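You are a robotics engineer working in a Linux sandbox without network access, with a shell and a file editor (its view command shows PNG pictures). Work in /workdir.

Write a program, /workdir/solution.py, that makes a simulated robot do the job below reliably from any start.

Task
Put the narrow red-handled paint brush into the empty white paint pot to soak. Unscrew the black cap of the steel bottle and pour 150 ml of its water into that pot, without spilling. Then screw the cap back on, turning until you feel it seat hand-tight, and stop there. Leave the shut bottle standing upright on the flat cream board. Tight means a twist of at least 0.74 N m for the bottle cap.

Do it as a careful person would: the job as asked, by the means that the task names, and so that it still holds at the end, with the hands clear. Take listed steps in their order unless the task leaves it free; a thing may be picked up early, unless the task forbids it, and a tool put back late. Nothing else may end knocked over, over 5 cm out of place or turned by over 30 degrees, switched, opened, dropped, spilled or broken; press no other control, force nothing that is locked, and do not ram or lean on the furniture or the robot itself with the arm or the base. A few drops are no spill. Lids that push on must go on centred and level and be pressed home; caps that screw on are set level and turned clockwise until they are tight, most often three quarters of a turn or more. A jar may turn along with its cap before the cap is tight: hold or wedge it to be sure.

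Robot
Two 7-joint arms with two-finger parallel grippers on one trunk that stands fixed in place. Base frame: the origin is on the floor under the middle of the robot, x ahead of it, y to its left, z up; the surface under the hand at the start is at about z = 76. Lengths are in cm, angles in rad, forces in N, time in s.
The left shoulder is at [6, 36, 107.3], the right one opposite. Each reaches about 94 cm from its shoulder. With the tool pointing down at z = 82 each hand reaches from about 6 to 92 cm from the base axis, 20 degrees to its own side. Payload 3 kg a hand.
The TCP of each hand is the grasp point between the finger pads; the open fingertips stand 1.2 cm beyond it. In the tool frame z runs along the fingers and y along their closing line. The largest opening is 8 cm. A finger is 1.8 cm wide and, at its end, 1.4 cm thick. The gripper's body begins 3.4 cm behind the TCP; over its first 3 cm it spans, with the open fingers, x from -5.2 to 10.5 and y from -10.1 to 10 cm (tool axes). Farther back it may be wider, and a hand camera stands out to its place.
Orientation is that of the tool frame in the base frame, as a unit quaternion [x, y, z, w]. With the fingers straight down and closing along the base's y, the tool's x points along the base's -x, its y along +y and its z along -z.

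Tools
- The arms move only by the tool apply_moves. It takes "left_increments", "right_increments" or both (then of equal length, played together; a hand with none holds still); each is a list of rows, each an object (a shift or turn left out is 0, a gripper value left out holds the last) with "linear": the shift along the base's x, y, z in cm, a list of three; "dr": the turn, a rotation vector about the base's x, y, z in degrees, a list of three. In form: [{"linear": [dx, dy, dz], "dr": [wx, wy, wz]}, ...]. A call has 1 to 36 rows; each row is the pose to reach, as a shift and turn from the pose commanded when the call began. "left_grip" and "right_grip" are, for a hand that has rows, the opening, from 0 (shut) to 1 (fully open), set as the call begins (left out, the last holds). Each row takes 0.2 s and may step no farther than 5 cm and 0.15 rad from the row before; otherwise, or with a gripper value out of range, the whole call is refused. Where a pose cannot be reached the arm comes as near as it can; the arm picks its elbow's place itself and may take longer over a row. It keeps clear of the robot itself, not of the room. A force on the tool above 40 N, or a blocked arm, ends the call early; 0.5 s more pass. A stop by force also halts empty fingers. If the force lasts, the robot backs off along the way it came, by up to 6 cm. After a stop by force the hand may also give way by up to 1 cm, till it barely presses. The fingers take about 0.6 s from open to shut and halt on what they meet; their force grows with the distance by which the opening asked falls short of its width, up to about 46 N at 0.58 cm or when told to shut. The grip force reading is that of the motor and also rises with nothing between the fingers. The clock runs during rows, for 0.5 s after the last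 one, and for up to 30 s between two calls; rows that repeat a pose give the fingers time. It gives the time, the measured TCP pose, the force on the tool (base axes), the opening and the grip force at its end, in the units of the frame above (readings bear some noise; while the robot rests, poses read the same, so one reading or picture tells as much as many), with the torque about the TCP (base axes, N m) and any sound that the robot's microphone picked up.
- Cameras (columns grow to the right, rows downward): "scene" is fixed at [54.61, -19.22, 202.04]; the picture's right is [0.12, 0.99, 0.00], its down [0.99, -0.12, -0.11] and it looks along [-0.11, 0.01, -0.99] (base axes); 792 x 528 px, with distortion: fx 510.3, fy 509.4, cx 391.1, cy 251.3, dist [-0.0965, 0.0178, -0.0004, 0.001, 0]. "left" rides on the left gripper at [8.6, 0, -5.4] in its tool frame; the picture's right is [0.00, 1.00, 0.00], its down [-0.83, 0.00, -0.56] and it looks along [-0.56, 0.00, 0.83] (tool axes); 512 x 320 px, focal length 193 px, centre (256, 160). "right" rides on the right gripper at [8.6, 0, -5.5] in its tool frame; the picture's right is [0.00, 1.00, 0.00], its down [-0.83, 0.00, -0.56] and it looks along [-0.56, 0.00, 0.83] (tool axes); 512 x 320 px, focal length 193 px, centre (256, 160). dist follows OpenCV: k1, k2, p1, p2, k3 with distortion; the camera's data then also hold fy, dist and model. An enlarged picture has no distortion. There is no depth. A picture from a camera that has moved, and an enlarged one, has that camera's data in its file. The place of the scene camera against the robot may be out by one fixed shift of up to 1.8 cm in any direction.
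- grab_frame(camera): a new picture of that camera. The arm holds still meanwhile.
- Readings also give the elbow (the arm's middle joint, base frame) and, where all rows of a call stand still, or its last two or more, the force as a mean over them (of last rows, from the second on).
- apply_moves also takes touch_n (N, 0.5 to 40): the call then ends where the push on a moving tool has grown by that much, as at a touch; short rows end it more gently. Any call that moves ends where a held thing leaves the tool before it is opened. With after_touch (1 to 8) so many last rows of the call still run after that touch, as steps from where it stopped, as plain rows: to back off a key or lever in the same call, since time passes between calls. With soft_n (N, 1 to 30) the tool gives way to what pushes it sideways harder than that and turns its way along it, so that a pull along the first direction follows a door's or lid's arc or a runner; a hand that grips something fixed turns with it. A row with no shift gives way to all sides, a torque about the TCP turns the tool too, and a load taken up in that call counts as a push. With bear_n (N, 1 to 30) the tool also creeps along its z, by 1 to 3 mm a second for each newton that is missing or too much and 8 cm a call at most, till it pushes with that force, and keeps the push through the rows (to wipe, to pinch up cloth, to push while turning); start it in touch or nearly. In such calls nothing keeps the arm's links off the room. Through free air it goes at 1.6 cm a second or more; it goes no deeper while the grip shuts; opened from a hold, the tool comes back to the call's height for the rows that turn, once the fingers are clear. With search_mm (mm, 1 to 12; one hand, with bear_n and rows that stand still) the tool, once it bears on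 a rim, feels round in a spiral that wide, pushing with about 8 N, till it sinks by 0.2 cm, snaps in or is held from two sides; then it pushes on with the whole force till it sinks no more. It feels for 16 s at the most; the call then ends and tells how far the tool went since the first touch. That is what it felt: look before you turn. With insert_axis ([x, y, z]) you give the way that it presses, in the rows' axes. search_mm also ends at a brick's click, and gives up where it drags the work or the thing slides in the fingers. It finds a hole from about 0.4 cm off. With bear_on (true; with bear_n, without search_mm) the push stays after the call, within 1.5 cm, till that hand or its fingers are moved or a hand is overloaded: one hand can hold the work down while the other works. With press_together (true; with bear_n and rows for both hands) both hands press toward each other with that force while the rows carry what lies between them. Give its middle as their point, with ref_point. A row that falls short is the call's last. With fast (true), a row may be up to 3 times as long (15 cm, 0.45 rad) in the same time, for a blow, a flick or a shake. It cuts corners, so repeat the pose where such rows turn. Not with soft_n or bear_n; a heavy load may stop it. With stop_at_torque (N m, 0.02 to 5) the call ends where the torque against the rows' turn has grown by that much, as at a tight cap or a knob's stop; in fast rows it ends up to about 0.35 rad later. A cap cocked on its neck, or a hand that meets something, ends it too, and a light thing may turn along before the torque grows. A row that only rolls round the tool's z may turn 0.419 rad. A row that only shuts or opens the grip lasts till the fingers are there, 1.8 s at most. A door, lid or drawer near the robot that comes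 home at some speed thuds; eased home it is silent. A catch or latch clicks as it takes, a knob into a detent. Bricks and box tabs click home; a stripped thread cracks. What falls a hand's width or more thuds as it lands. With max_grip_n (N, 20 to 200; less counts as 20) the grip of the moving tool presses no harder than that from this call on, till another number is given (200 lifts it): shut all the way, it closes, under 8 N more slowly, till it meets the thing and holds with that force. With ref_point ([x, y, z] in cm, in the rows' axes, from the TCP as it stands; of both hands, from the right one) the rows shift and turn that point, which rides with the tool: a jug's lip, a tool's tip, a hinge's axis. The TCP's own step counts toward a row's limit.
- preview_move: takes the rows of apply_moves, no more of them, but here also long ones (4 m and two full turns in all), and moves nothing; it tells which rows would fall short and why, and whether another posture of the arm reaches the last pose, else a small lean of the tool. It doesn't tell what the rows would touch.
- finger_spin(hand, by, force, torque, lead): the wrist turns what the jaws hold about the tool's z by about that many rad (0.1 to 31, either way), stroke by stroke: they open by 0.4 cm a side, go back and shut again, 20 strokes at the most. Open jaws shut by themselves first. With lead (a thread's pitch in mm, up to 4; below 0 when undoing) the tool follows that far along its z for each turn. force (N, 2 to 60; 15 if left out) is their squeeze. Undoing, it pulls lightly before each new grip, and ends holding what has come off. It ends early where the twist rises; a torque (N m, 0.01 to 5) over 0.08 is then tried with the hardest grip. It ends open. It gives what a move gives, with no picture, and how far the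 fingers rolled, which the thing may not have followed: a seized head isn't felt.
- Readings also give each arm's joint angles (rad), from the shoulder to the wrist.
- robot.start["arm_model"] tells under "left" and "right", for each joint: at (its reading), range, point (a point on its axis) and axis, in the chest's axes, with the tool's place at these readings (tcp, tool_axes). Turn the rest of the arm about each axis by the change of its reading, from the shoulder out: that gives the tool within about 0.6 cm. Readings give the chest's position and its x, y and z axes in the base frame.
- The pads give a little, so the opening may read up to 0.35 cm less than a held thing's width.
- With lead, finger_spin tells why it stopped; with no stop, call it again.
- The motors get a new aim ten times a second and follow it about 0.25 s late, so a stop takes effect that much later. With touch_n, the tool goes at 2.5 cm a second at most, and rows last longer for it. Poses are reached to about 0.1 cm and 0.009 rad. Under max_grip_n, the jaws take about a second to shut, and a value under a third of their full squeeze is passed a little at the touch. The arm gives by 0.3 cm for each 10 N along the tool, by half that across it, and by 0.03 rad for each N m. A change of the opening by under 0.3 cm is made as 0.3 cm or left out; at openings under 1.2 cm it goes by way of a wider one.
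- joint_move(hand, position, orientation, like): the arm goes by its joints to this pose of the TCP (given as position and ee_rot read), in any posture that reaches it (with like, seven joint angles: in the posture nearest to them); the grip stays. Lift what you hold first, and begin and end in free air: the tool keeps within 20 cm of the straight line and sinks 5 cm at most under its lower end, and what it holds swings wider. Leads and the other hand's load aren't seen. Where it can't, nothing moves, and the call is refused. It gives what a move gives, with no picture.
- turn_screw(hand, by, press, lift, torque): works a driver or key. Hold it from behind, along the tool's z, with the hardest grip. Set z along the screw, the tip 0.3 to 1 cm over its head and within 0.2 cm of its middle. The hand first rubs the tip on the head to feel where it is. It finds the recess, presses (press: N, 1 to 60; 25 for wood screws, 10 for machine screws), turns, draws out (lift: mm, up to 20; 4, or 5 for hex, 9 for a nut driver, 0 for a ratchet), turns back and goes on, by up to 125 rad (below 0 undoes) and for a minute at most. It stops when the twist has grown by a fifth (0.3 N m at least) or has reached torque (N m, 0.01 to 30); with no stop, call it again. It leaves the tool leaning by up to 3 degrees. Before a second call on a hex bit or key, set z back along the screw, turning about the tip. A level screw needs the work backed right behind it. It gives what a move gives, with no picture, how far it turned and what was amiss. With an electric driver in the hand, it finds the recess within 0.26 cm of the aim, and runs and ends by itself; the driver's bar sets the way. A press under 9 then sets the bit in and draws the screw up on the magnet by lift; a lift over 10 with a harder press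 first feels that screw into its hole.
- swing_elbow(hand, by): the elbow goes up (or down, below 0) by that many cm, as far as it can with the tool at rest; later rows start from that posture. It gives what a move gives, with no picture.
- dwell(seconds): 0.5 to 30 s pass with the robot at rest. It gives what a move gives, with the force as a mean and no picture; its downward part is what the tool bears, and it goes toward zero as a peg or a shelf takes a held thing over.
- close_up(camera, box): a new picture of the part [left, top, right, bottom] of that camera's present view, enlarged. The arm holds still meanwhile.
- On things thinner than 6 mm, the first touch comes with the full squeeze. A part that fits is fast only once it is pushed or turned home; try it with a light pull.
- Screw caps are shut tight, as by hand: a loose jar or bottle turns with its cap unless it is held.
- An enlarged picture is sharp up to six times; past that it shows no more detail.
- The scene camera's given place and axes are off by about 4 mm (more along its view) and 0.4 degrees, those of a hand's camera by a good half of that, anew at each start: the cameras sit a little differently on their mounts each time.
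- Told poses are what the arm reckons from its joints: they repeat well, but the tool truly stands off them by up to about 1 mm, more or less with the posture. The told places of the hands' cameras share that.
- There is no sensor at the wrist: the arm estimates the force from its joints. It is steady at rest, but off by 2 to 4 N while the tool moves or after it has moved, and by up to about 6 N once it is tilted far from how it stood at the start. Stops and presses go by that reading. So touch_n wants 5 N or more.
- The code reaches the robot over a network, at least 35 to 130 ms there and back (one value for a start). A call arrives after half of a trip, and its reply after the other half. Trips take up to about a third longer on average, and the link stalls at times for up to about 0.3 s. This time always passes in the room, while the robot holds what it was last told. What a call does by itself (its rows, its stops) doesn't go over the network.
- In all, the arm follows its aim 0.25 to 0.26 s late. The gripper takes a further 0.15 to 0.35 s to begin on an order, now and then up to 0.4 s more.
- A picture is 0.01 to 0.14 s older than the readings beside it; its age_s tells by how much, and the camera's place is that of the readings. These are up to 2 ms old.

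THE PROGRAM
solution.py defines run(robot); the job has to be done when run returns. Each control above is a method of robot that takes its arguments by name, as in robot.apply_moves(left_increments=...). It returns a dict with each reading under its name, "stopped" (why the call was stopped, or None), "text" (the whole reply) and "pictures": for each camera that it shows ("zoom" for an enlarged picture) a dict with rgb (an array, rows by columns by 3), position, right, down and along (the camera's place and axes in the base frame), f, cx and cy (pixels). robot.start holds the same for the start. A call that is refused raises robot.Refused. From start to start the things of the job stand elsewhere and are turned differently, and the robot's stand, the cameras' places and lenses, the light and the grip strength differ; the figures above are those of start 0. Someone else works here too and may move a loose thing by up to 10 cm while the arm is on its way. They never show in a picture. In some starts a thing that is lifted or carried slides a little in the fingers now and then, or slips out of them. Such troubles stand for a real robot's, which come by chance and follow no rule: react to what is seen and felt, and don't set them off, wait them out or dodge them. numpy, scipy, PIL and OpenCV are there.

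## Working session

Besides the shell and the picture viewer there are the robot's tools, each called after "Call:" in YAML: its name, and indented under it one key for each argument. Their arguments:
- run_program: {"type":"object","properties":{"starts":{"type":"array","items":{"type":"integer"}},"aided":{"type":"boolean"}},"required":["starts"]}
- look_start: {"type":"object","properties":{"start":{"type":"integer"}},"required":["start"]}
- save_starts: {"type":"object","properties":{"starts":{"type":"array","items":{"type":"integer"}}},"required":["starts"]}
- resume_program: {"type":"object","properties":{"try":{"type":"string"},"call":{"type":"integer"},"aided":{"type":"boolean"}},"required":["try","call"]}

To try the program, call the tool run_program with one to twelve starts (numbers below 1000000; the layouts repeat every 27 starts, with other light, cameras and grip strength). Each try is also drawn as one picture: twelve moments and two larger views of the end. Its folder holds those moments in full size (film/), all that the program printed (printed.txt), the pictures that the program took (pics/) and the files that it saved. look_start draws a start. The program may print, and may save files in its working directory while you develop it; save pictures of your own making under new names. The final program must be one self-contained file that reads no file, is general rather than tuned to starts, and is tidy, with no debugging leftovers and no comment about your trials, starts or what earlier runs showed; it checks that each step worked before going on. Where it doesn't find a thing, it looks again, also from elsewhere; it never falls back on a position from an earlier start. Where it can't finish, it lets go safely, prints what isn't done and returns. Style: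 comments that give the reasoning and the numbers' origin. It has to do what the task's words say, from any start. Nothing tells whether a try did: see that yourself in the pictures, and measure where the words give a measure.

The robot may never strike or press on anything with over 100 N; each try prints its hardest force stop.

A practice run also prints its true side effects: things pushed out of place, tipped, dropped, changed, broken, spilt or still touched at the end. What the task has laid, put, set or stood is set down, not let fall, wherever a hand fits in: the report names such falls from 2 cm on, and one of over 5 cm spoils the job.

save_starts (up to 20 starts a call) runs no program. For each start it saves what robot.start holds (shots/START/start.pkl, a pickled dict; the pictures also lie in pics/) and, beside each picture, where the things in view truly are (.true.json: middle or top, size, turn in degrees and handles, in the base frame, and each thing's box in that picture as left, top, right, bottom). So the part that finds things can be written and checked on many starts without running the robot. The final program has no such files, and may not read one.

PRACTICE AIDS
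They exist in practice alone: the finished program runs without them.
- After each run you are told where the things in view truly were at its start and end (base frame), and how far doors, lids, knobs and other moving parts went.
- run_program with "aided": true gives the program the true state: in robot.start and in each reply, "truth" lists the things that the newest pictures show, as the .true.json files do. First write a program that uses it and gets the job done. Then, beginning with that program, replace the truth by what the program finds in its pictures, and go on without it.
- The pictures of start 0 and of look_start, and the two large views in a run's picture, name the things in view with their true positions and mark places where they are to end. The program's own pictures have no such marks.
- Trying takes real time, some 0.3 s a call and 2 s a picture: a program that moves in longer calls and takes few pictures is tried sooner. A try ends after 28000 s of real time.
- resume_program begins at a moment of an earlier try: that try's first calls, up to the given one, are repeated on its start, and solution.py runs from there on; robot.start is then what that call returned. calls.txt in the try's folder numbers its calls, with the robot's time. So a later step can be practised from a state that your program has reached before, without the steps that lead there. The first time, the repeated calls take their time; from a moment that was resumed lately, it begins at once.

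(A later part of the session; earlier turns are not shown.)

```bash
cd /workdir; cat src/10_base.py src/20_arm.py src/30_view.py
```

```text
"""Put the red brush into the pot, pour 150 ml from the bottle, shut it and stand it on the board.

One hand holds the bottle from the side and pours by rolling its wrist. The other works the cap
from above and, during the pour, reads the water level in the pot with its camera. Every thing
is found in pictures and looked at again just before it is touched; every motion is first played
through on a model of the arms and the table. Lengths are in cm, angles in rad, forces in N.
"""
import cv2
import numpy as np
from scipy import ndimage, optimize
from scipy.spatial.transform import Rotation

UP = np.array([0.0, 0.0, 1.0])
FLAT = np.array([1.0, 1.0, 0.0])
TABLE = 76.0

# Shapes of the things, measured in rectified close-ups. Heights count from a thing's foot.
BOARD_HALF = np.array([10.0, 14.0])
BOARD_TOP = 1.2
POT_HEIGHT, POT_RIM, POT_FOOT = 12.0, 6.72, 5.65     # outer radii at the rim and at the foot
POT_FLOOR, POT_FLOOR_RADIUS = 0.7, 5.4
BOTTLE_RADIUS, SHOULDER = 3.28, 17.5
NECK_RADIUS, NECK_FOOT, MOUTH, BORE = 2.08, 19.5, 23.8, 1.8
CAP_RADIUS, CAP_FOOT, CAP_BAND, CAP_TOP = 2.5, 22.2, 24.3, 26.7
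SPOUT_RADIUS, LUG_REACH = 0.76, 3.7                  # a thin loop stands out of the cap's band
CAP_GRIP = 23.8           # the TCP's height on the cap, which leaves 0.5 cm between spout and palm
# Along the brush, from its middle toward the bristles.
BRUSH_HALF, FERRULE, BRISTLES = 10.85, 1.8, 5.2
BRUSH_LEVEL = 0.75                                   # height of its axis as it lies
HANDLE_WIDTH = ([-10.85, -9.0, -7.0, -2.0, 0.0, 1.8], [0.55, 0.9, 1.0, 0.78, 1.1, 1.25])  # halves
CLUTTER = 13.5                                       # the tallest other things: paint tins, 13.1

# The planner's grid over the table.
CELL = 1.5
GRID = [np.arange(4, 128, CELL), np.arange(-96, 96, CELL), TABLE + np.arange(0, 60, CELL)]

# A hand's camera in the tool frame: its place and, as columns, its right, down and along.
CAMERA_PLACE = np.array([8.6, 0.0, -5.4])
CAMERA_AXES = np.array([[0.0, -0.827, -0.562], [1.0, 0.0, 0.0], [0.0, -0.562, 0.827]])


class GiveUp(Exception):
    """A step cannot be done."""


# ---------------------------------------------------------------------------------- geometry

def norm(v):
    return np.linalg.norm(v, axis=-1)


def unit(v):
    v = np.asarray(v, float)
    return v / np.maximum(norm(v), 1e-9)[..., None]


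def heading(angle):
    angle = np.asarray(angle, float)
    return np.stack([np.cos(angle), np.sin(angle), 0 * angle], -1)


def bearing(v):
    return np.arctan2(v[..., 1], v[..., 0])


def wrap(angle):
    return (angle + np.pi) % (2 * np.pi) - np.pi


def turn(axis, angle):
    return Rotation.from_rotvec(np.asarray(axis, float) * angle).as_matrix()


def turn_between(start, end):
    """The rotation vector, in the base frame, that takes one orientation to another."""
    return Rotation.from_matrix(end @ np.swapaxes(start, -1, -2)).as_rotvec()


def frame(z, x):
    """The orientation with this z axis and with its x axis as near to the given one as can be."""
    z = unit(z)
    x = unit(x - z * (z @ x))
    return np.column_stack([x, np.cross(z, x), z])


def sideways(angle):
    """Tool level and pointing along a bearing, camera on top."""
    return frame(heading(angle), UP)


def downward(angle):
    """Tool straight down, its camera looking along a bearing."""
    return frame(-UP, -heading(angle))


def on_table(xy, height=0.0):
    return np.array([xy[0], xy[1], TABLE + height])


def circle(count):
    return heading(np.arange(count) * 2 * np.pi / count)


def mesh(*axes):
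    return np.stack(np.meshgrid(*axes, indexing="ij"), -1).reshape(-1, len(axes))


def segment_distance(points, a, b):
    along = np.clip((points - a) @ (b - a) / ((b - a) @ (b - a)), 0, 1)
    return norm(points - a - along[..., None] * (b - a))


def cylinder_distance(points, centre, radius, top):
    """Signed distance from an upright cylinder that stands on the table."""
    out, above = norm((points - centre)[..., :2]) - radius, points[..., 2] - top
    inside = np.minimum(np.maximum(out, above), 0)
    return np.hypot(np.maximum(out, 0), np.maximum(above, 0)) + inside


def between(poses, step, swing):
    """Poses filled in along straight legs, at most step and swing apart; the first is left out."""
    filled = []
    for (p0, r0), (p1, r1) in zip(poses, poses[1:]):
        spin = turn_between(r0, r1)
        count = int(np.ceil(max(norm(p1 - p0) / step, norm(spin) / swing, 1e-6)))
        filled += [(p0 + (p1 - p0) * t, turn(spin, t) @ r0) for t in np.arange(1, count + 1) / count]
    return filled


def camera_pose(eye, target, roll):
    """The tool pose that puts a hand's camera at eye, aimed at target, with the bottom of its
    picture toward the bearing roll."""
    along = unit(target - eye)
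    right = unit(np.cross(heading(roll) - 0.3 * UP, along))
    tool = np.column_stack([right, np.cross(along, right), along]) @ CAMERA_AXES.T
    tool = Rotation.from_matrix(tool).as_matrix()
    return eye - tool @ CAMERA_PLACE, tool


# -------------------------------------------------------------------------------- kinematics

def box_shell(low, high, spacing=2.6):
    axes = [np.linspace(a, b, int(np.ceil((b - a) / spacing)) + 1) for a, b in zip(low, high)]
    points = mesh(*axes)
    return points[(np.isclose(points, low) | np.isclose(points, high)).any(1)]


# The gripper's body and its camera as points in the tool frame, from the robot's description.
GRIPPER = np.vstack([box_shell([-5.2, -10.2, -10.4], [3.4, 10.2, -3.4], 3.5),
                     box_shell([5.5, -2.0, -9.5], [10.6, 2.0, -3.4], 4.0)])


class Arm:
    """Kinematics and bulk of one arm, for many postures at once."""

    def __init__(self, start, name):
        model = start["arm_model"][name]
        chest, axes = np.array(start["chest position"]), np.array(start["chest axes"])
        self.side = 1 if name == "left" else -1
        self.home = np.array(model["at"])
        self.low, self.high = np.array(model["range"]).T
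        self.pivots = chest + np.array(model["point"]) @ axes
        self.axes = unit(np.array(model["axis"]) @ axes)
        self.tcp = chest + np.array(model["tcp"]) @ axes
        self.tool = Rotation.from_matrix((np.array(model["tool_axes"]) @ axes).T).as_matrix()
        self.skews = np.array([np.cross(np.eye(3), axis) for axis in self.axes])
        self.shoulder = self.pivots[0]
        self.links, self.centres, self.radii = map(np.array, zip(*self._balls()))

    def _balls(self):
        """(link, centre, radius) of balls that cover the links as the pictures show them."""
        shoulder, _, upper, elbow, wrist = self.pivots[:5]
        forearm = self.axes[4] * np.sign(self.axes[4] @ (elbow - wrist))
        inward = -self.side * self.axes[5]          # the forearm's thin half runs on this side
        balls = [(1, shoulder + t * (upper - shoulder), 7.0) for t in (0.0, 0.35, 0.7)]
        balls += [(2, elbow + s * self.axes[3], 6.8) for s in (-5, 5)]
        balls += [(4, wrist + s * forearm, 6.0) for s in (22, 29, 36)]
        balls += [(4, wrist + s * forearm + 7.5 * inward, 5.0) for s in (0, 6, 12, 18)]
        balls += [(5, wrist, 5.5)]
        balls += [(6, self.tcp + self.tool @ [0, 0, z], 4.8) for z in (-13, -17, -21, -25)]
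        balls += [(6, self.tcp + self.tool @ [4.2, y, -13], 3.3) for y in (-4.2, 4.2)]
        return balls

    def _chain(self, joints):
        angles = (joints - self.home)[:, :, None, None]
        steps = (np.eye(3) + np.sin(angles) * self.skews
                 + (1 - np.cos(angles)) * (self.skews @ self.skews))
        shifts = self.pivots - np.einsum("nkij,kj->nki", steps, self.pivots)
        for k in range(1, 7):
            shifts[:, k] = shifts[:, k - 1] + np.einsum("nij,nj->ni", steps[:, k - 1], shifts[:, k])
            steps[:, k] = steps[:, k - 1] @ steps[:, k]
        return steps, shifts

    def poses(self, joints):
        turns, shifts = self._chain(joints)
        return turns[:, 6] @ self.tcp + shifts[:, 6], turns[:, 6] @ self.tool

    def balls(self, joints):
        turns, shifts = self._chain(joints)
        return np.einsum("nkij,kj->nki", turns[:, self.links], self.centres) + shifts[:, self.links]

    def solve(self, places, tools, joints, rounds):
        """Least joint motion toward the poses, which is how the arm picks its elbow's place too.
        Gives the joints and what is left of the error, with 30 cm weighing as much as 1 rad."""
        for left in range(rounds, -1, -1):
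            turns, shifts = self._chain(joints)
            place = turns[:, 6] @ self.tcp + shifts[:, 6]
            error = np.hstack([(places - place) / 30, turn_between(turns[:, 6] @ self.tool, tools)])
            if not left:
                return joints, norm(error)
            pivots = np.einsum("nkij,kj->nki", turns, self.pivots) + shifts
            axes = np.einsum("nkij,kj->nki", turns, self.axes)
            rates = np.concatenate([np.cross(axes, place[:, None] - pivots) / 30, axes], 2)
            damped = np.swapaxes(rates, 1, 2) @ rates + 1e-3 * np.eye(6)
            step = (rates @ np.linalg.solve(damped, error[..., None]))[..., 0]
            step *= np.minimum(1, 0.45 / (np.abs(step).max(1, keepdims=True) + 1e-9))
            joints = np.clip(joints + step, self.low, self.high)

    def slack(self, joints):
        """How far the nearest joint is from its stop. The elbow is straight at 0.47 rad, where
        the arm can neither reach on nor feel forces, so that counts as a stop too."""
        stops = np.minimum(joints - self.low, self.high - joints).min(-1)
        return np.minimum(stops, (joints[..., 3] - 0.47) / 2)


# ---------------------------------------------------------------------------------- pictures

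def ramp(values, low, high):
    return np.clip((values - low) / (high - low), 0, 1)


def average(values, axis=None, least=0.0):
    """Mean of what is not nan, as if filled up with zeros to that share of all the values."""
    count = np.maximum(np.isfinite(values).sum(axis), least * np.size(values, axis))
    return np.nansum(values, axis) / np.maximum(count, 1e-9)


class View:
    """A picture together with the camera that took it."""

    def __init__(self, picture):
        self.rgb = np.asarray(picture["rgb"], np.float32)
        self.eye = np.array(picture["position"], float)
        self.axes = unit([picture["right"], picture["down"], picture["along"]])
        self.focal = np.array([picture["f"], picture.get("fy", picture["f"])], float)
        self.centre = np.array([picture["cx"], picture["cy"]], float) - 0.5
        self.lens = picture.get("dist")
        self.size = np.array(self.rgb.shape[1::-1])
        self.hidden = np.zeros(self.rgb.shape[:2], np.uint8)     # pixels that show the robot
        self.doubt = 0.0                                         # how far the camera may be out

    def tones(self, blur):
        """Lightness, greenness and warmth as log ratios, so that a cast or a shadow only adds."""
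        red, green, blue = np.moveaxis(np.log(cv2.GaussianBlur(self.rgb, (0, 0), blur) + 4), 2, 0)
        tones = np.dstack([(red + green + blue) / 3, green - (red + blue) / 2, red - blue])
        tones[self.hidden > 0] = np.nan
        return tones

    def cloth_tone(self):
        """The purple cloth is the least green of what covers much of the table, or None."""
        tones = self.sample(self.tones(1.0), mesh(np.arange(45, 95), np.arange(-40, 40), [TABLE]))
        tones = tones[np.isfinite(tones[:, 0])]
        if len(tones) < 300:
            return None
        return np.median(tones[tones[:, 1] < np.percentile(tones[:, 1], 45)], 0)

    def classify(self, cloth):
        """Grade each pixel against the cloth. Whatever is grey, white or cream is 0.08 to 0.13
        greener than it, in light and in shadow; the red handle is 0.5 to 1 warmer."""
        self.light, self.green, self.warm = cv2.split(self.tones(1.0) - cloth.astype(np.float32))
        neutral = ramp(self.green, 0.02, 0.08)
        self.red = ramp(self.warm, 0.25, 0.5) * ramp(-self.green, -0.02, 0.06)
        self.solid = np.maximum.reduce([neutral, self.red, ramp(-self.warm, 0.3, 0.4)])
        self.pale = neutral * ramp(self.warm, -0.15, -0.05) * ramp(-self.warm, -0.55, -0.4)
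        self.dark = ramp(-self.light, 0.3, 0.8)
        return self

    def project(self, points):
        """Column and row of each point; far outside the picture for those behind the camera."""
        local = (np.asarray(points, float) - self.eye) @ self.axes.T
        x, y = np.moveaxis(local[..., :2] / np.maximum(local[..., 2:], 1e-3), -1, 0)
        if self.lens is not None:
            k1, k2, p1, p2, k3 = self.lens
            r2 = np.minimum(x * x + y * y, 1.5)
            gain = 1 + r2 * (k1 + r2 * (k2 + r2 * k3))
            x, y = (x * gain + 2 * p1 * x * y + p2 * (r2 + 2 * x * x),
                    y * gain + 2 * p2 * x * y + p1 * (r2 + 2 * y * y))
        pixels = np.stack([x, y], -1) * self.focal + self.centre
        return np.where(local[..., 2:] > 0.5, np.clip(pixels, -9e3, 9e3), -9e3)

    def read(self, image, pixels):
        """An image's values between its pixels; nan outside of it."""
        flat = pixels.reshape(-1, 2).astype(np.float32)
        padded = np.resize(flat, (len(flat) // 1024 + 1, 1024, 2))       # remap wants a block
        values = cv2.remap(image, padded, None, cv2.INTER_LINEAR,
                           borderMode=cv2.BORDER_CONSTANT, borderValue=(np.nan,) * 4)
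        values = values.reshape(-1, *image.shape[2:])[:len(flat)]
        return values.reshape(pixels.shape[:-1] + image.shape[2:])

    def sample(self, image, points):
        return self.read(image, self.project(points))

    def scale(self, point):
        """Pixels to the cm at a point."""
        return self.focal[0] / max((point - self.eye) @ self.axes[2], 1.0)

    def hide(self, points):
        """Leave out the pixels of a convex body that is given by points on it."""
        pixels = self.project(points)
        pixels = pixels[pixels[:, 0] > -9e3]
        if len(pixels) >= 3:
            cv2.fillConvexPoly(self.hidden, cv2.convexHull(np.round(pixels).astype(np.int32)), 1)

    def hide_balls(self, centres, radii):
        rays = unit(centres - self.eye)
        across = unit(np.cross(rays, self.axes[1]))
        for centre, radius, a, b in zip(centres, radii, across, np.cross(rays, across)):
            self.hide(centre + radius * circle(12)[:, :2] @ [a, b])

    def outline(self, body, count=90):
        """Points all round the silhouette of a convex body, and the way outward at each."""
        rays = (body - self.eye) @ self.axes.T
        flat = rays[:, :2] / np.maximum(rays[:, 2:], 0.5)
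        ring = cv2.convexHull((flat * 1000).astype(np.float32), returnPoints=False)[:, 0]
        ring = np.append(ring, ring[0])
        lengths = np.cumsum([0, *norm(np.diff(unit(rays[ring]), axis=0))])
        at = (np.arange(count) + 0.5) / count * lengths[-1]
        points = np.column_stack([np.interp(at, lengths, c) for c in body[ring].T])
        edges = np.diff(body[ring], axis=0)[np.searchsorted(lengths, at) - 1]
        outward = unit(np.cross(edges, points - self.eye))
        return points, outward * np.sign(((points - body.mean(0)) * outward).sum(1))[:, None]


# The white side of an open finger, which faces the hand's camera from the plane x = 0.9 of the
# tool frame: straight pieces of its outline as (y, z) to (y, z), with the white on their left.
FINGER_OUTLINE = np.array([[[4.90, 0.79], [4.85, -0.77]], [[5.50, 1.01], [5.00, 1.06]],
                           [[5.43, -0.77], [5.42, 0.78]], [[4.93, -0.81], [6.02, -2.42]],
                           [[6.80, -2.43], [5.75, -0.77]]])


def camera_error(view, place, tool):
    """How far a hand's camera truly is from its told place, in the tool frame.

    The mount differs by some mm from day to day. The open fingers are always in the picture and
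    always at the same place, so the shift that lays their outline onto it is that error."""
    along = np.linspace(0.12, 0.88, 9)[:, None, None]
    starts, ends = FINGER_OUTLINE[:, 0], FINGER_OUTLINE[:, 1]
    middle = starts + along * (ends - starts)
    inward = 0.07 * unit(ends - starts)[:, ::-1] * [-1, 1]

    def both_fingers(points):
        points = np.insert(points.reshape(-1, 2), 0, 0.9, axis=1)
        return place + np.vstack([points, points * [1, -1, 1]]) @ tool.T

    inner, outer = both_fingers(middle + inward), both_fingers(middle - inward)
    grey = np.log(cv2.GaussianBlur(view.rgb.mean(2), (0, 0), 0.8) + 10)

    def contrast(errors):
        moved = (errors @ tool.T)[:, None]
        step = view.sample(grey, inner - moved) - view.sample(grey, outer - moved)
        return np.nan_to_num(np.tanh(step)).mean(1)

    best = np.zeros(3)
    for span, count in ((0.9, 19), (0.1, 11)):
        errors = best + mesh(*[np.linspace(-span, span, count)] * 3)
        scores = contrast(errors)
        best = errors[scores.argmax()]
    return best, scores.max()
```

```bash
cd /workdir; cat src/40_find.py src/50_hand.py
```

```text
# ---------------------------------------------------------------------------- finding things
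# A thing is found in two stages. A few probes, tried all over the table, name likely places.
# At each of these its silhouette is then fitted to the pictures: the score is the step in a
# colour class across that outline, 1 for a perfect fit.

def lathe(profile, sides=36):
    """Points on a body of revolution that is given as (radius, height) pairs."""
    return np.vstack([radius * circle(sides) + height * UP for radius, height in profile])


POT = lathe([(POT_FOOT, 0), (POT_RIM, POT_HEIGHT)])
BOTTLE = lathe([(BOTTLE_RADIUS, 0.2), (BOTTLE_RADIUS, SHOULDER), (NECK_RADIUS, NECK_FOOT)])
BOARD = mesh(*[[-half, half] for half in BOARD_HALF], [0, BOARD_TOP])


def laid(points, poses):
    """A thing's own points for each of its poses (x, y, bearing) on the table."""
    poses = np.asarray(poses, float)[..., None, :]
    return (poses * FLAT + points[:, :1] * heading(poses[..., 2])
            + points[:, 1:2] * heading(poses[..., 2] + np.pi / 2) + (TABLE + points[:, 2:]) * UP)


def probe(view, channel, points, poses):
    return average(view.sample(channel, laid(np.array(points, float), poses)), -1, least=0.5)


def peaks(poses, scores, count, apart=4.0):
    found, scores = [], scores.copy()
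    for _ in range(min(count, len(scores))):
        found.append(poses[scores.argmax()])
        scores[norm((poses - found[-1])[:, :2]) < apart] = -9
    return found


def climb(score, start, spans, rounds=4):
    """Grid search that narrows round its best. The score is also told the grid's step."""
    best, spans = np.array(start, float), np.array(spans, float)
    for _ in range(rounds):
        trials = best + mesh(*[np.linspace(-span, span, 7 if span else 1) for span in spans])
        values = score(trials, spans[0] / 3)
        best, spans = trials[values.argmax()], spans / 2.5
    return best, values.max()


def step_across(view, channel, points, outward, gap):
    """By how much a channel drops across an outline; nan where that is out of sight."""
    gap = max(gap, 3.0 / view.scale(points.reshape(-1, 3).mean(0)))       # 3 px of blur
    return sum(view.sample(channel, points - reach * outward)
               - view.sample(channel, points + reach * outward) for reach in (gap, gap / 2)) / 2


def fit_body(view, channel, body, pose, span, swing=0.0, hidden=None):
    """Pose (x, y, bearing) and score of a convex thing near a pose, from one picture."""
    for spans in ([span, span, swing], [span / 8, span / 8, swing / 8]):
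        points, outward = view.outline(laid(body, pose))
        if hidden is not None:
            keep = ~hidden(points)
            points, outward = points[keep], outward[keep]
        if len(points) < 10:
            return pose, 0.0
        own = (points - on_table(pose)) @ turn(UP, pose[2])

        def score(poses, gap):
            return average(step_across(view, channel, laid(own, poses), outward, gap), -1, least=0.6)

        pose, value = climb(score, pose, spans, 3)
    return pose, value


def fit_pot(view, pose, span):
    return fit_body(view, view.pale, POT, pose, span)


def fit_bottle(view, pose, span):
    """The neck rises out of the body, so the body's outline is left out there."""
    def behind_neck(points):
        rays = unit(points - view.eye)[:, None]
        neck = on_table(pose) + np.linspace(NECK_FOOT, CAP_BAND, 5)[:, None] * UP - view.eye
        return norm(np.cross(rays, neck)).min(1) < CAP_RADIUS + 0.4

    return fit_body(view, view.solid, BOTTLE, pose, span, hidden=behind_neck)


def fit_board(view, pose, span):
    return fit_body(view, view.pale, BOARD, pose, span, swing=0.2)


def brush_outline():
    """Points and outward ways on the red handle's outline, then on that of the grey head."""
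    along = np.linspace(-9.5, 1.2, 10)
    sides = [([s, side * np.interp(s, *HANDLE_WIDTH), BRUSH_LEVEL], [0, side, 0])
             for s in along for side in (-1, 1)]
    ends = [([-BRUSH_HALF, t / 3, BRUSH_LEVEL], [-1, 0, 0]) for t in (-0.6, 0, 0.6)]
    ends += [([FERRULE, t, 1.3], [1, 0, 0]) for t in (-0.6, -0.2, 0.2, 0.6)]
    head = [([s, side * 1.28, BRUSH_LEVEL], [0, side, 0]) for s in (3, 5, 7, 9) for side in (-1, 1)]
    return [np.swapaxes(part, 0, 1) for part in (np.array(sides + ends), np.array(head))]


def fit_brush(view, pose, span):
    def score(poses, gap):
        gap = max(gap, 0.55)             # from close by, the outline is no truer than this
        steps = [step_across(view, channel, laid(points, poses), outward @ turn(UP, -pose[2]), gap)
                 for channel, (points, outward) in zip((view.red, view.solid), brush_outline())]
        return average(np.concatenate(steps, -1), -1, least=0.8)

    return climb(score, pose, [span, span, 0.08 * span], 5)


def facing(view, places):
    """Poses at these places whose own x points away from the camera."""
    return places * FLAT + bearing(places - view.eye)[:, None] * UP


def guess_pot(views, places):
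    """Cast onto the table, foot and rim are circles; the outline runs on whichever reaches farther."""
    ways, scores = circle(10), 0
    for view in views:
        spread = (view.eye[2] - TABLE) / (view.eye[2] - TABLE - POT_HEIGHT)
        lean = ((spread - 1) * (places - view.eye) * FLAT)[:, None]
        rim = (lean * ways).sum(2, keepdims=True) + spread * POT_RIM > POT_FOOT
        outline = places[:, None] + np.where(rim, lean + spread * POT_RIM * ways, POT_FOOT * ways)
        scores += average(view.sample(view.pale, outline - 1.5 * ways)
                          - view.sample(view.pale, outline + 1.5 * ways), 1, least=0.5)
    return peaks(places * FLAT, scores, 5)


def guess_bottle(views, places):
    inside = [[0, 0, z] for z in (1, 5, 9, 13, 17)]
    outside = [[0, y, z] for y in (-5.2, 5.2) for z in (5, 11, 17)]
    scores = sum(probe(view, view.solid, inside, places * FLAT)
                 - probe(view, view.solid, outside, facing(view, places))
                 + 0.5 * probe(view, view.dark, [[0, 0, CAP_BAND]], places * FLAT) for view in views)
    return peaks(places * FLAT, scores, 6)


def guess_board(views, places):
    inside = mesh([-8, 0, 8], [-12, -4, 4, 12], [BOARD_TOP])
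    outside = np.vstack([mesh([-12.5, 12.5], [-10, 0, 10], [0.5]), mesh([-6, 6], [-16.5, 16.5], [0.5])])
    places = places[::3]
    places = places[sum(np.nan_to_num(view.sample(view.pale, places)) for view in views) > 0.5]
    poses = (places[:, None] * FLAT + np.outer(np.arange(12) * np.pi / 12, UP)).reshape(-1, 3)
    scores = sum(probe(view, view.pale, inside, poses) - probe(view, view.pale, outside, poses)
                 for view in views)
    return peaks(poses, scores, 4, apart=10)


def guess_brush(views, places):
    """Red for 12 cm and no wider than 2.5 cm, which tells it from a pencil or a printed logo."""
    handle = mesh(np.linspace(-9, 1, 6), [-0.4, 0.4], [BRUSH_LEVEL])
    beside = np.vstack([mesh([-8, -4, 0], [-2.3, 2.3], [BRUSH_LEVEL]), mesh([-13, 4], [0], [1])])
    head = mesh([3.5, 6.5, 9], [0], [1])
    places = (places[:, None] + mesh([0, 0.5], [0, 0.5], [BRUSH_LEVEL])).reshape(-1, 3)
    places = places[sum(np.nan_to_num(view.sample(view.red, places)) for view in views) > 0.6]
    angles = np.arange(48) * np.pi / 24
    poses = (places[:, None] * FLAT + 4.5 * heading(angles) + angles[:, None] * UP).reshape(-1, 3)
    scores = sum(probe(view, view.red, handle, poses) - probe(view, view.red, beside, poses)
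                 + 0.4 * probe(view, view.solid - view.red, head, poses) for view in views)
    return peaks(poses, scores, 5, apart=2.5)


FINDERS = {"pot": (guess_pot, fit_pot), "bottle": (guess_bottle, fit_bottle),
           "board": (guess_board, fit_board), "brush": (guess_brush, fit_brush)}


def find(thing, views, near=None):
    """The best pose (x, y, bearing) of a thing and its score, anywhere or near where it was."""
    guess, fit = FINDERS[thing]
    places = mesh(np.arange(14, 115.0), np.arange(-90, 76.0), [TABLE])
    if near is not None:
        places = places[norm((places - near)[:, :2]) < 21]
    best = None, 0.0
    for pose in guess(views, places):
        poses, scores = map(np.array, zip(*[fit(view, pose, 1.2 + view.doubt) for view in views]))
        errors = [view.doubt + 0.006 * norm(view.eye - on_table(pose)) for view in views]
        weights = np.maximum(scores, 1e-3) ** 4 / np.square(errors)
        # A picture may well have the thing hidden, so the poorest ones count for little.
        score = 0.7 * scores.max() + 0.3 * np.sort(scores)[-2:].min()
        if score > best[1]:
            best = weights @ poses / weights.sum(), score
    return best


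def find_leaning_brush(views, pot):
    """Tip and end of the brush as it stands on the pot's floor and leans on its rim, and how
    red its handle then is. Put in upside down, it would show no red above the rim."""
    def ends(trials):
        side, askew, out = trials.T              # it only rests with its tip on the far side
        tip = pot - out[:, None] * heading(side + askew) + (POT_FLOOR + 0.4) * UP
        rest = pot + (POT_RIM - 0.8) * heading(side) + (POT_HEIGHT + 0.4) * UP
        return tip, tip + 2 * BRUSH_HALF * unit(rest - tip)

    def score(trials, _):
        tip, end = ends(trials)
        points = end[:, None] + np.linspace(0.6, 9, 8)[:, None] * unit(tip - end)[:, None]
        values = []
        for view in views:
            beside = 1.7 * unit(np.cross(end - tip, end - view.eye))[:, None]
            around = [points + beside, points - beside, (end + unit(end - tip))[:, None]]
            values.append(average(view.sample(view.red, points), 1, least=0.5)
                          - average(view.sample(view.red, np.hstack(around)), 1))
        return 0.8 * np.sort(values, 0)[-2:].mean(0) + 0.2 * np.min(values, 0)

    trials = mesh(np.arange(0, 2 * np.pi, 0.04), np.linspace(-0.9, 0.9, 7), [1.5, 3.0, 4.5])
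    scores = score(trials, 0) - 0.05 * np.abs(trials[:, 1])
    return np.array(ends(trials))[:, scores.argmax()], scores.max()


def snap(view, points, outward, motions, reach):
    """How much of each small motion lays an outline onto the sharpest edges within reach of it,
    and the share of its points that then lie within 0.6 mm of theirs."""
    offsets = np.linspace(-reach, reach, 81)
    green = cv2.GaussianBlur(view.rgb[..., 1], (0, 0), 0.7)
    profiles = view.sample(green, points[:, None] + offsets[:, None] * outward[:, None])
    seen = np.isfinite(profiles).all(1)
    if seen.sum() < 3 * len(motions):
        return np.zeros(len(motions)), 0.0
    slopes = ndimage.gaussian_filter1d(profiles[seen], 2, axis=1, order=1, mode="nearest")
    found = offsets[np.abs(slopes).argmax(1)]
    rates = np.column_stack([(motion * outward).sum(1) for motion in motions])[seen]
    fit = optimize.least_squares(lambda amounts: rates @ amounts - found, np.zeros(len(motions)),
                                 loss="cauchy", f_scale=0.04)
    return fit.x, (np.abs(fit.fun) < 0.06).sum() / len(points)


def refine_pot(view, foot):
    """The pot's foot as this camera sees it, to a fraction of a mm, and the fit's score. The rim
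    is free to shift on its own, which takes up the error of the camera's axes."""
    lean = np.zeros(3)
    for reach in (0.7, 0.4, 0.25):
        points, outward = view.outline(foot + POT + POT[:, 2:] / POT_HEIGHT * lean)
        high = (points - foot)[:, 2:] / POT_HEIGHT
        amounts, score = snap(view, points, outward, [*np.eye(3), high * [1, 0, 0], high * [0, 1, 0]], reach)
        foot, lean = foot + amounts[:3], lean + [*amounts[3:], 0]
    return foot, score


CAP = lathe([(CAP_RADIUS, CAP_FOOT), (CAP_RADIUS, CAP_BAND), (SPOUT_RADIUS, CAP_TOP)])


def refine_cap(view, foot):
    """The foot of the bottle whose cap this camera sees, and the fit's score."""
    for reach in (0.7, 0.4, 0.2):
        amounts, score = snap(view, *view.outline(foot + CAP), np.eye(3)[:2], reach)
        foot = foot + [*amounts, 0]
    return foot, score


def find_mouth(view, near):
    """The middle of the open mouth, a bright ring round a dark hole, and the fit's score."""
    light, ways = view.tones(1.5)[..., 0].copy(), circle(48)

    def score(places, gap):
        ring, hole = (view.sample(light, places[:, None] + radius * ways)
                      for radius in (BORE + 0.1, BORE - max(gap, 0.2)))
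        return average(np.tanh(ring - hole), 1, least=0.7)

    place, _ = climb(score, near, [1.8, 1.8, 1.0], 5)
    for _ in range(2):
        outward = unit(np.cross(np.cross(UP, ways), place + BORE * ways - view.eye))
        amounts, share = snap(view, place + BORE * ways, outward, np.eye(3), 0.15)
        place = place + amounts
    return place, share


def cap_skin():
    """Points on that side of a well gripped cap which faces the hand's camera, in the tool frame.
    They reach a little past its lower edge, and leave out the middle, where the lug may be."""
    heights, angles = np.linspace(CAP_FOOT - 0.3, CAP_TOP, 40), np.linspace(0.2, 1.4, 30)
    radii = np.interp(heights, [CAP_BAND, 25.3, CAP_TOP], [CAP_RADIUS, 1.5, SPOUT_RADIUS])
    ways = heading(np.concatenate([-angles, angles]))
    return (radii[:, None, None] * ways + (CAP_GRIP - heights)[:, None, None] * UP).reshape(-1, 3)


def cap_slide(before, after):
    """The shift and the turn, in the tool frame, by which the cap has slid between two pictures,
    and how well its ribs and edges then match. It can only slide in the plane of the pads."""
    def texture(seen, blur):
        view, place, tool = seen
        grey, blur = np.log(view.rgb.mean(2) + 6), blur * view.focal[0] / 193
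        image = np.tanh(4 * (cv2.GaussianBlur(grey, (0, 0), blur) - cv2.GaussianBlur(grey, (0, 0), 2.5 * blur)))
        return lambda points: view.sample(image, place + points @ tool.T)

    best, skin = np.zeros(3), cap_skin()
    for blur, spans in ((2.5, [1.8, 1.2, 0]), (1.3, [0.45, 0.45, 0.12]), (0.7, [0.15, 0.15, 0.06])):
        old, sample = texture(before, blur)(skin), texture(after, blur)

        def score(trials, _):
            turned = skin @ Rotation.from_rotvec(trials[:, 2:] * [0, -1, 0]).as_matrix()
            new = sample(turned + np.insert(trials[:, :2], 1, 0, axis=1)[:, None])
            return average(old * new, 1) / np.sqrt(average(old ** 2) * average(new ** 2, 1) + 1e-9)

        best, match = climb(score, best, spans, 3)
    return np.insert(best[:2], 1, 0), turn([0, 1, 0], best[2]), match


LUG_BEARINGS = np.arange(72) * np.pi / 36


def lug_contrast(view, foot):
    """For each bearing, by how much a thin bar there is darker than both its sides."""
    ways, across = heading(LUG_BEARINGS)[:, None], heading(LUG_BEARINGS + np.pi / 2)[:, None]
    bar = foot + ways * np.linspace(CAP_RADIUS + 0.6, LUG_REACH - 0.1, 6)[:, None] + (CAP_FOOT + 1) * UP
    light = view.tones(1.0)[..., 0].copy()
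    beside = np.minimum(*[average(view.sample(light, bar + side * across), 1) for side in (-0.9, 0.9)])
    return beside - average(view.sample(light, bar), 1)


def table_edges(views):
    """The least and the greatest x at which most of what can be seen is cloth."""
    xs = np.arange(10, 128.0)
    points = mesh(xs, np.arange(-40, 40.0), [TABLE])
    solid = np.fmin.reduce([view.sample(np.maximum(view.solid, view.dark), points) for view in views])
    cloth = average(1 - solid.reshape(len(xs), -1), 1, least=0.15)
    return xs[np.argmax(cloth > 0.65)], xs[-1 - np.argmax(cloth[::-1] > 0.3)]


def clutter_heights(views, flat):
    """How high anything can be on each cell of the planner's grid. A point is empty if some
    camera sees cloth behind it, or one of the flat outlines given."""
    levels = GRID[2][GRID[2] <= TABLE + CLUTTER]
    points = mesh(GRID[0], GRID[1], levels + 0.3)
    votes = np.zeros(len(points), int)
    for view in views:
        # Paint spots on the cloth are dropped, gaps in the tin's dark print are closed.
        solid = (np.nan_to_num(np.fmax(view.solid, view.dark), nan=1) > 0.5).astype(np.uint8)
        solid = cv2.morphologyEx(solid, cv2.MORPH_CLOSE, np.ones((3, 3)))
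        for body in flat:
            cv2.fillConvexPoly(solid, cv2.convexHull(np.round(view.project(body)).astype(np.int32)), 0)
        solid = cv2.morphologyEx(solid | view.hidden, cv2.MORPH_OPEN, np.ones((5, 5)))
        votes += view.sample(solid.astype(np.float32), points) < 0.5
    votes = votes.reshape(len(GRID[0]), len(GRID[1]), -1)
    heights = ((votes == 0) * (levels - TABLE + CELL)).max(2).clip(0, CLUTTER)
    return np.where(votes[..., 0] >= 2, 0, heights)          # nothing floats above bare cloth


# ------------------------------------------------------------------------------------- hands

NOTHING = np.zeros((0, 3))
# Corners of a shut finger on the tool's +y side, with a little to spare.
FINGER = np.array([[x, y, z] for x in (-1.0, 1.05)
                   for y, z in ((-0.15, 1.25), (1.55, 1.25), (-0.15, -0.9), (1.4, -3.6), (3.6, -3.6))])


class Hand:
    """Commands and readings of one arm."""

    def __init__(self, robot, name, readings):
        self.robot, self.name, self.readings = robot, name, readings
        self.arm = Arm(robot.start, name)
        self.other = None
        self.load = NOTHING                # points of what it holds, in the tool frame
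        self.mount = np.zeros(3)           # error of its camera's told place, in the tool frame
        self.cloth = None                  # the cloth's tone in its camera
        self.aim = self.pose               # rows count from the pose last commanded

    def reading(self, key):
        return np.array(self.readings[f"{self.name}_{key}"], float)

    @property
    def pose(self):
        return self.reading("position"), Rotation.from_quat(self.reading("ee_rot")).as_matrix()

    @property
    def joints(self):
        return self.reading("joint angles")

    @property
    def width(self):
        return float(self.reading("grip_width"))

    def call(self, control, **arguments):
        reply = getattr(self.robot, control)(**arguments)
        self.readings.update({key: value for key, value in reply.items() if key != "pictures"})
        return reply

    def rows(self, poses, **options):
        """Play poses as rows, 0.2 s each. Tells whether they ran to their end."""
        for first in range(0, len(poses), 36):
            chunk = poses[first:first + 36]
            place, tool = self.aim
            rows = [{"linear": (p - place).tolist(), "dr": np.degrees(turn_between(tool, r)).tolist()}
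                    for p, r in chunk]
            reply = self.call("apply_moves", **{f"{self.name}_increments": rows}, **options)
            place, tool = self.aim = chunk[-1]
            # Under the loads of this job the arm gives by less than 1 cm and 0.12 rad.
            creeps = "bear_n" in options
            astray = (norm(self.pose[0] - place) > 1.0 and not creeps
                      or norm(turn_between(self.pose[1], tool)) > 0.12)
            if reply["stopped"] or astray or creeps or "out of reach" in reply["text"]:
                self.aim = self.pose
            if reply["stopped"] or astray:
                return False
        return True

    def glide(self, *poses, step=3.0, swing=0.12, **options):
        """Go through poses on straight legs, by step and swing to the row."""
        return self.rows(between([self.aim, *poses], step, swing), **options)

    def shift(self, offset, **options):
        return self.glide((self.aim[0] + offset, self.aim[1]), **options)

    def feel(self, offset, force=6.0):
        """Creep until something is touched; tells whether it was. Stops come 0.25 s late, which
        at 0.15 cm to the row adds some 10 N. The force is only estimated, so a touch counts once
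        it has come twice at the same place."""
        goal = self.aim[0] + offset, self.aim[1]
        for _ in range(4):
            start = self.pose[0]
            if self.glide(goal, step=0.15, touch_n=force):
                return False
            if norm(self.pose[0] - start) < 0.25:
                break
        return True

    def grip(self, opening):
        """Set the opening in cm; asked for 0, the fingers squeeze what they meet at full force."""
        self.rows([self.aim] * 3, **{f"{self.name}_grip": opening / 8.0})
        return self.width

    def release(self, opening=8.0):
        self.load = NOTHING
        if abs(self.width - opening) > 0.2:
            self.grip(opening)

    def wait(self, seconds):
        self.call("dwell", seconds=float(seconds))

    def swing_to(self, joints):
        """Go straight through joint space, in pieces so short that the robot takes no other way."""
        start = self.joints
        count = int(np.ceil((np.abs(joints - start).max() - 0.02) / 0.9))
        if not count:
            return True
        postures = start + np.outer(np.arange(1, count + 1) / count, joints - start)
        for posture, place, tool in zip(postures, *self.arm.poses(postures)):
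            try:
                reply = self.call("joint_move", hand=self.name, position=place.tolist(),
                                  orientation=Rotation.from_matrix(tool).as_quat().tolist(),
                                  like=posture.tolist())
            except self.robot.Refused:
                return False
            self.aim = self.pose
            if reply["stopped"] or np.abs(self.joints - posture).max() > 0.3:
                return False
        return True

    def view(self, picture, bare=False):
        """A picture of its camera, rid of the mount's error and, unless bare, of the robot."""
        view, (place, tool) = View(picture), self.pose
        view.eye += tool @ self.mount
        if not bare:
            for side in (-1, 1):
                view.hide(place + (FINGER + [0, self.width / 2, 0]) * [1, side, 1] @ tool.T)
            view.hide(place + box_shell([-3, -10, -3.7], [1.8, 10, -3.6], 20) @ tool.T)
            view.hide(place + self.load @ tool.T)
            view.hide_balls(*self.other.bulk())
        return view if self.cloth is None else view.classify(self.cloth)

    def picture(self):
        return self.call("grab_frame", camera=self.name)["pictures"][self.name]

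    def look(self, bare=False):
        return self.view(self.picture(), bare)

    def zoom(self, point, radius):
        """An enlarged picture that just holds a ball round a point; six times at the most."""
        place, tool = self.pose
        across, down, depth = (tool.T @ (point - place) - CAMERA_PLACE - self.mount) @ CAMERA_AXES
        depth = max(depth, 1.0)
        middle = np.array([256, 160]) + 193 * np.array([across, down]) / depth
        stretch = np.hypot(1, down / depth)              # things look larger off the middle
        half = 5 * np.clip(np.ceil(193 * radius * stretch / depth / 5), 6, 32) * np.array([1.6, 1])
        middle = np.round(np.clip(middle, half, [512, 320] - half))
        box = np.round(np.concatenate([middle - half, middle + half])).astype(int).tolist()
        return self.view(self.call("close_up", camera=self.name, box=box)["pictures"]["zoom"], bare=True)

    def see_load(self):
        """An enlarged picture of what is between the fingers, and the tool's pose."""
        picture = self.call("close_up", camera=self.name, box=[128, 160, 384, 320])["pictures"]["zoom"]
        return self.view(picture, bare=True), *self.pose

    def hull(self, opening=None, load=None):
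        """Points on the gripper, its fingers and its load, in the tool frame."""
        half = (self.width if opening is None else opening) / 2
        fingers = [[x, s * (half + out), z] for x in (-0.9, 0.9) for s in (-1, 1)
                   for out, z in ((1.4, 0.2), (2.2, -1.8))]
        return np.vstack([GRIPPER, fingers, self.load if load is None else load])

    def bulk(self, joints=None, load=None):
        """Balls, as centres and radii, that cover the arm with its gripper and load."""
        joints = np.atleast_2d(self.joints if joints is None else joints)
        local = np.vstack([[[0, y, -7, 4.6] for y in (-7, -2.4, 2.4, 7)], [8.2, 0, -6.4, 3.2],
                           [[0, y, -1.2, 2.0] for y in (-4.6, 4.6)],
                           np.insert(self.load if load is None else load, 3, 0.5, axis=1)])
        places, tools = self.arm.poses(joints)
        centres = np.concatenate([self.arm.balls(joints),
                                  places[:, None] + local[:, :3] @ np.swapaxes(tools, 1, 2)], 1)
        return centres.reshape(-1, 3), np.tile(np.append(self.arm.radii, local[:, 3]), len(joints))
```

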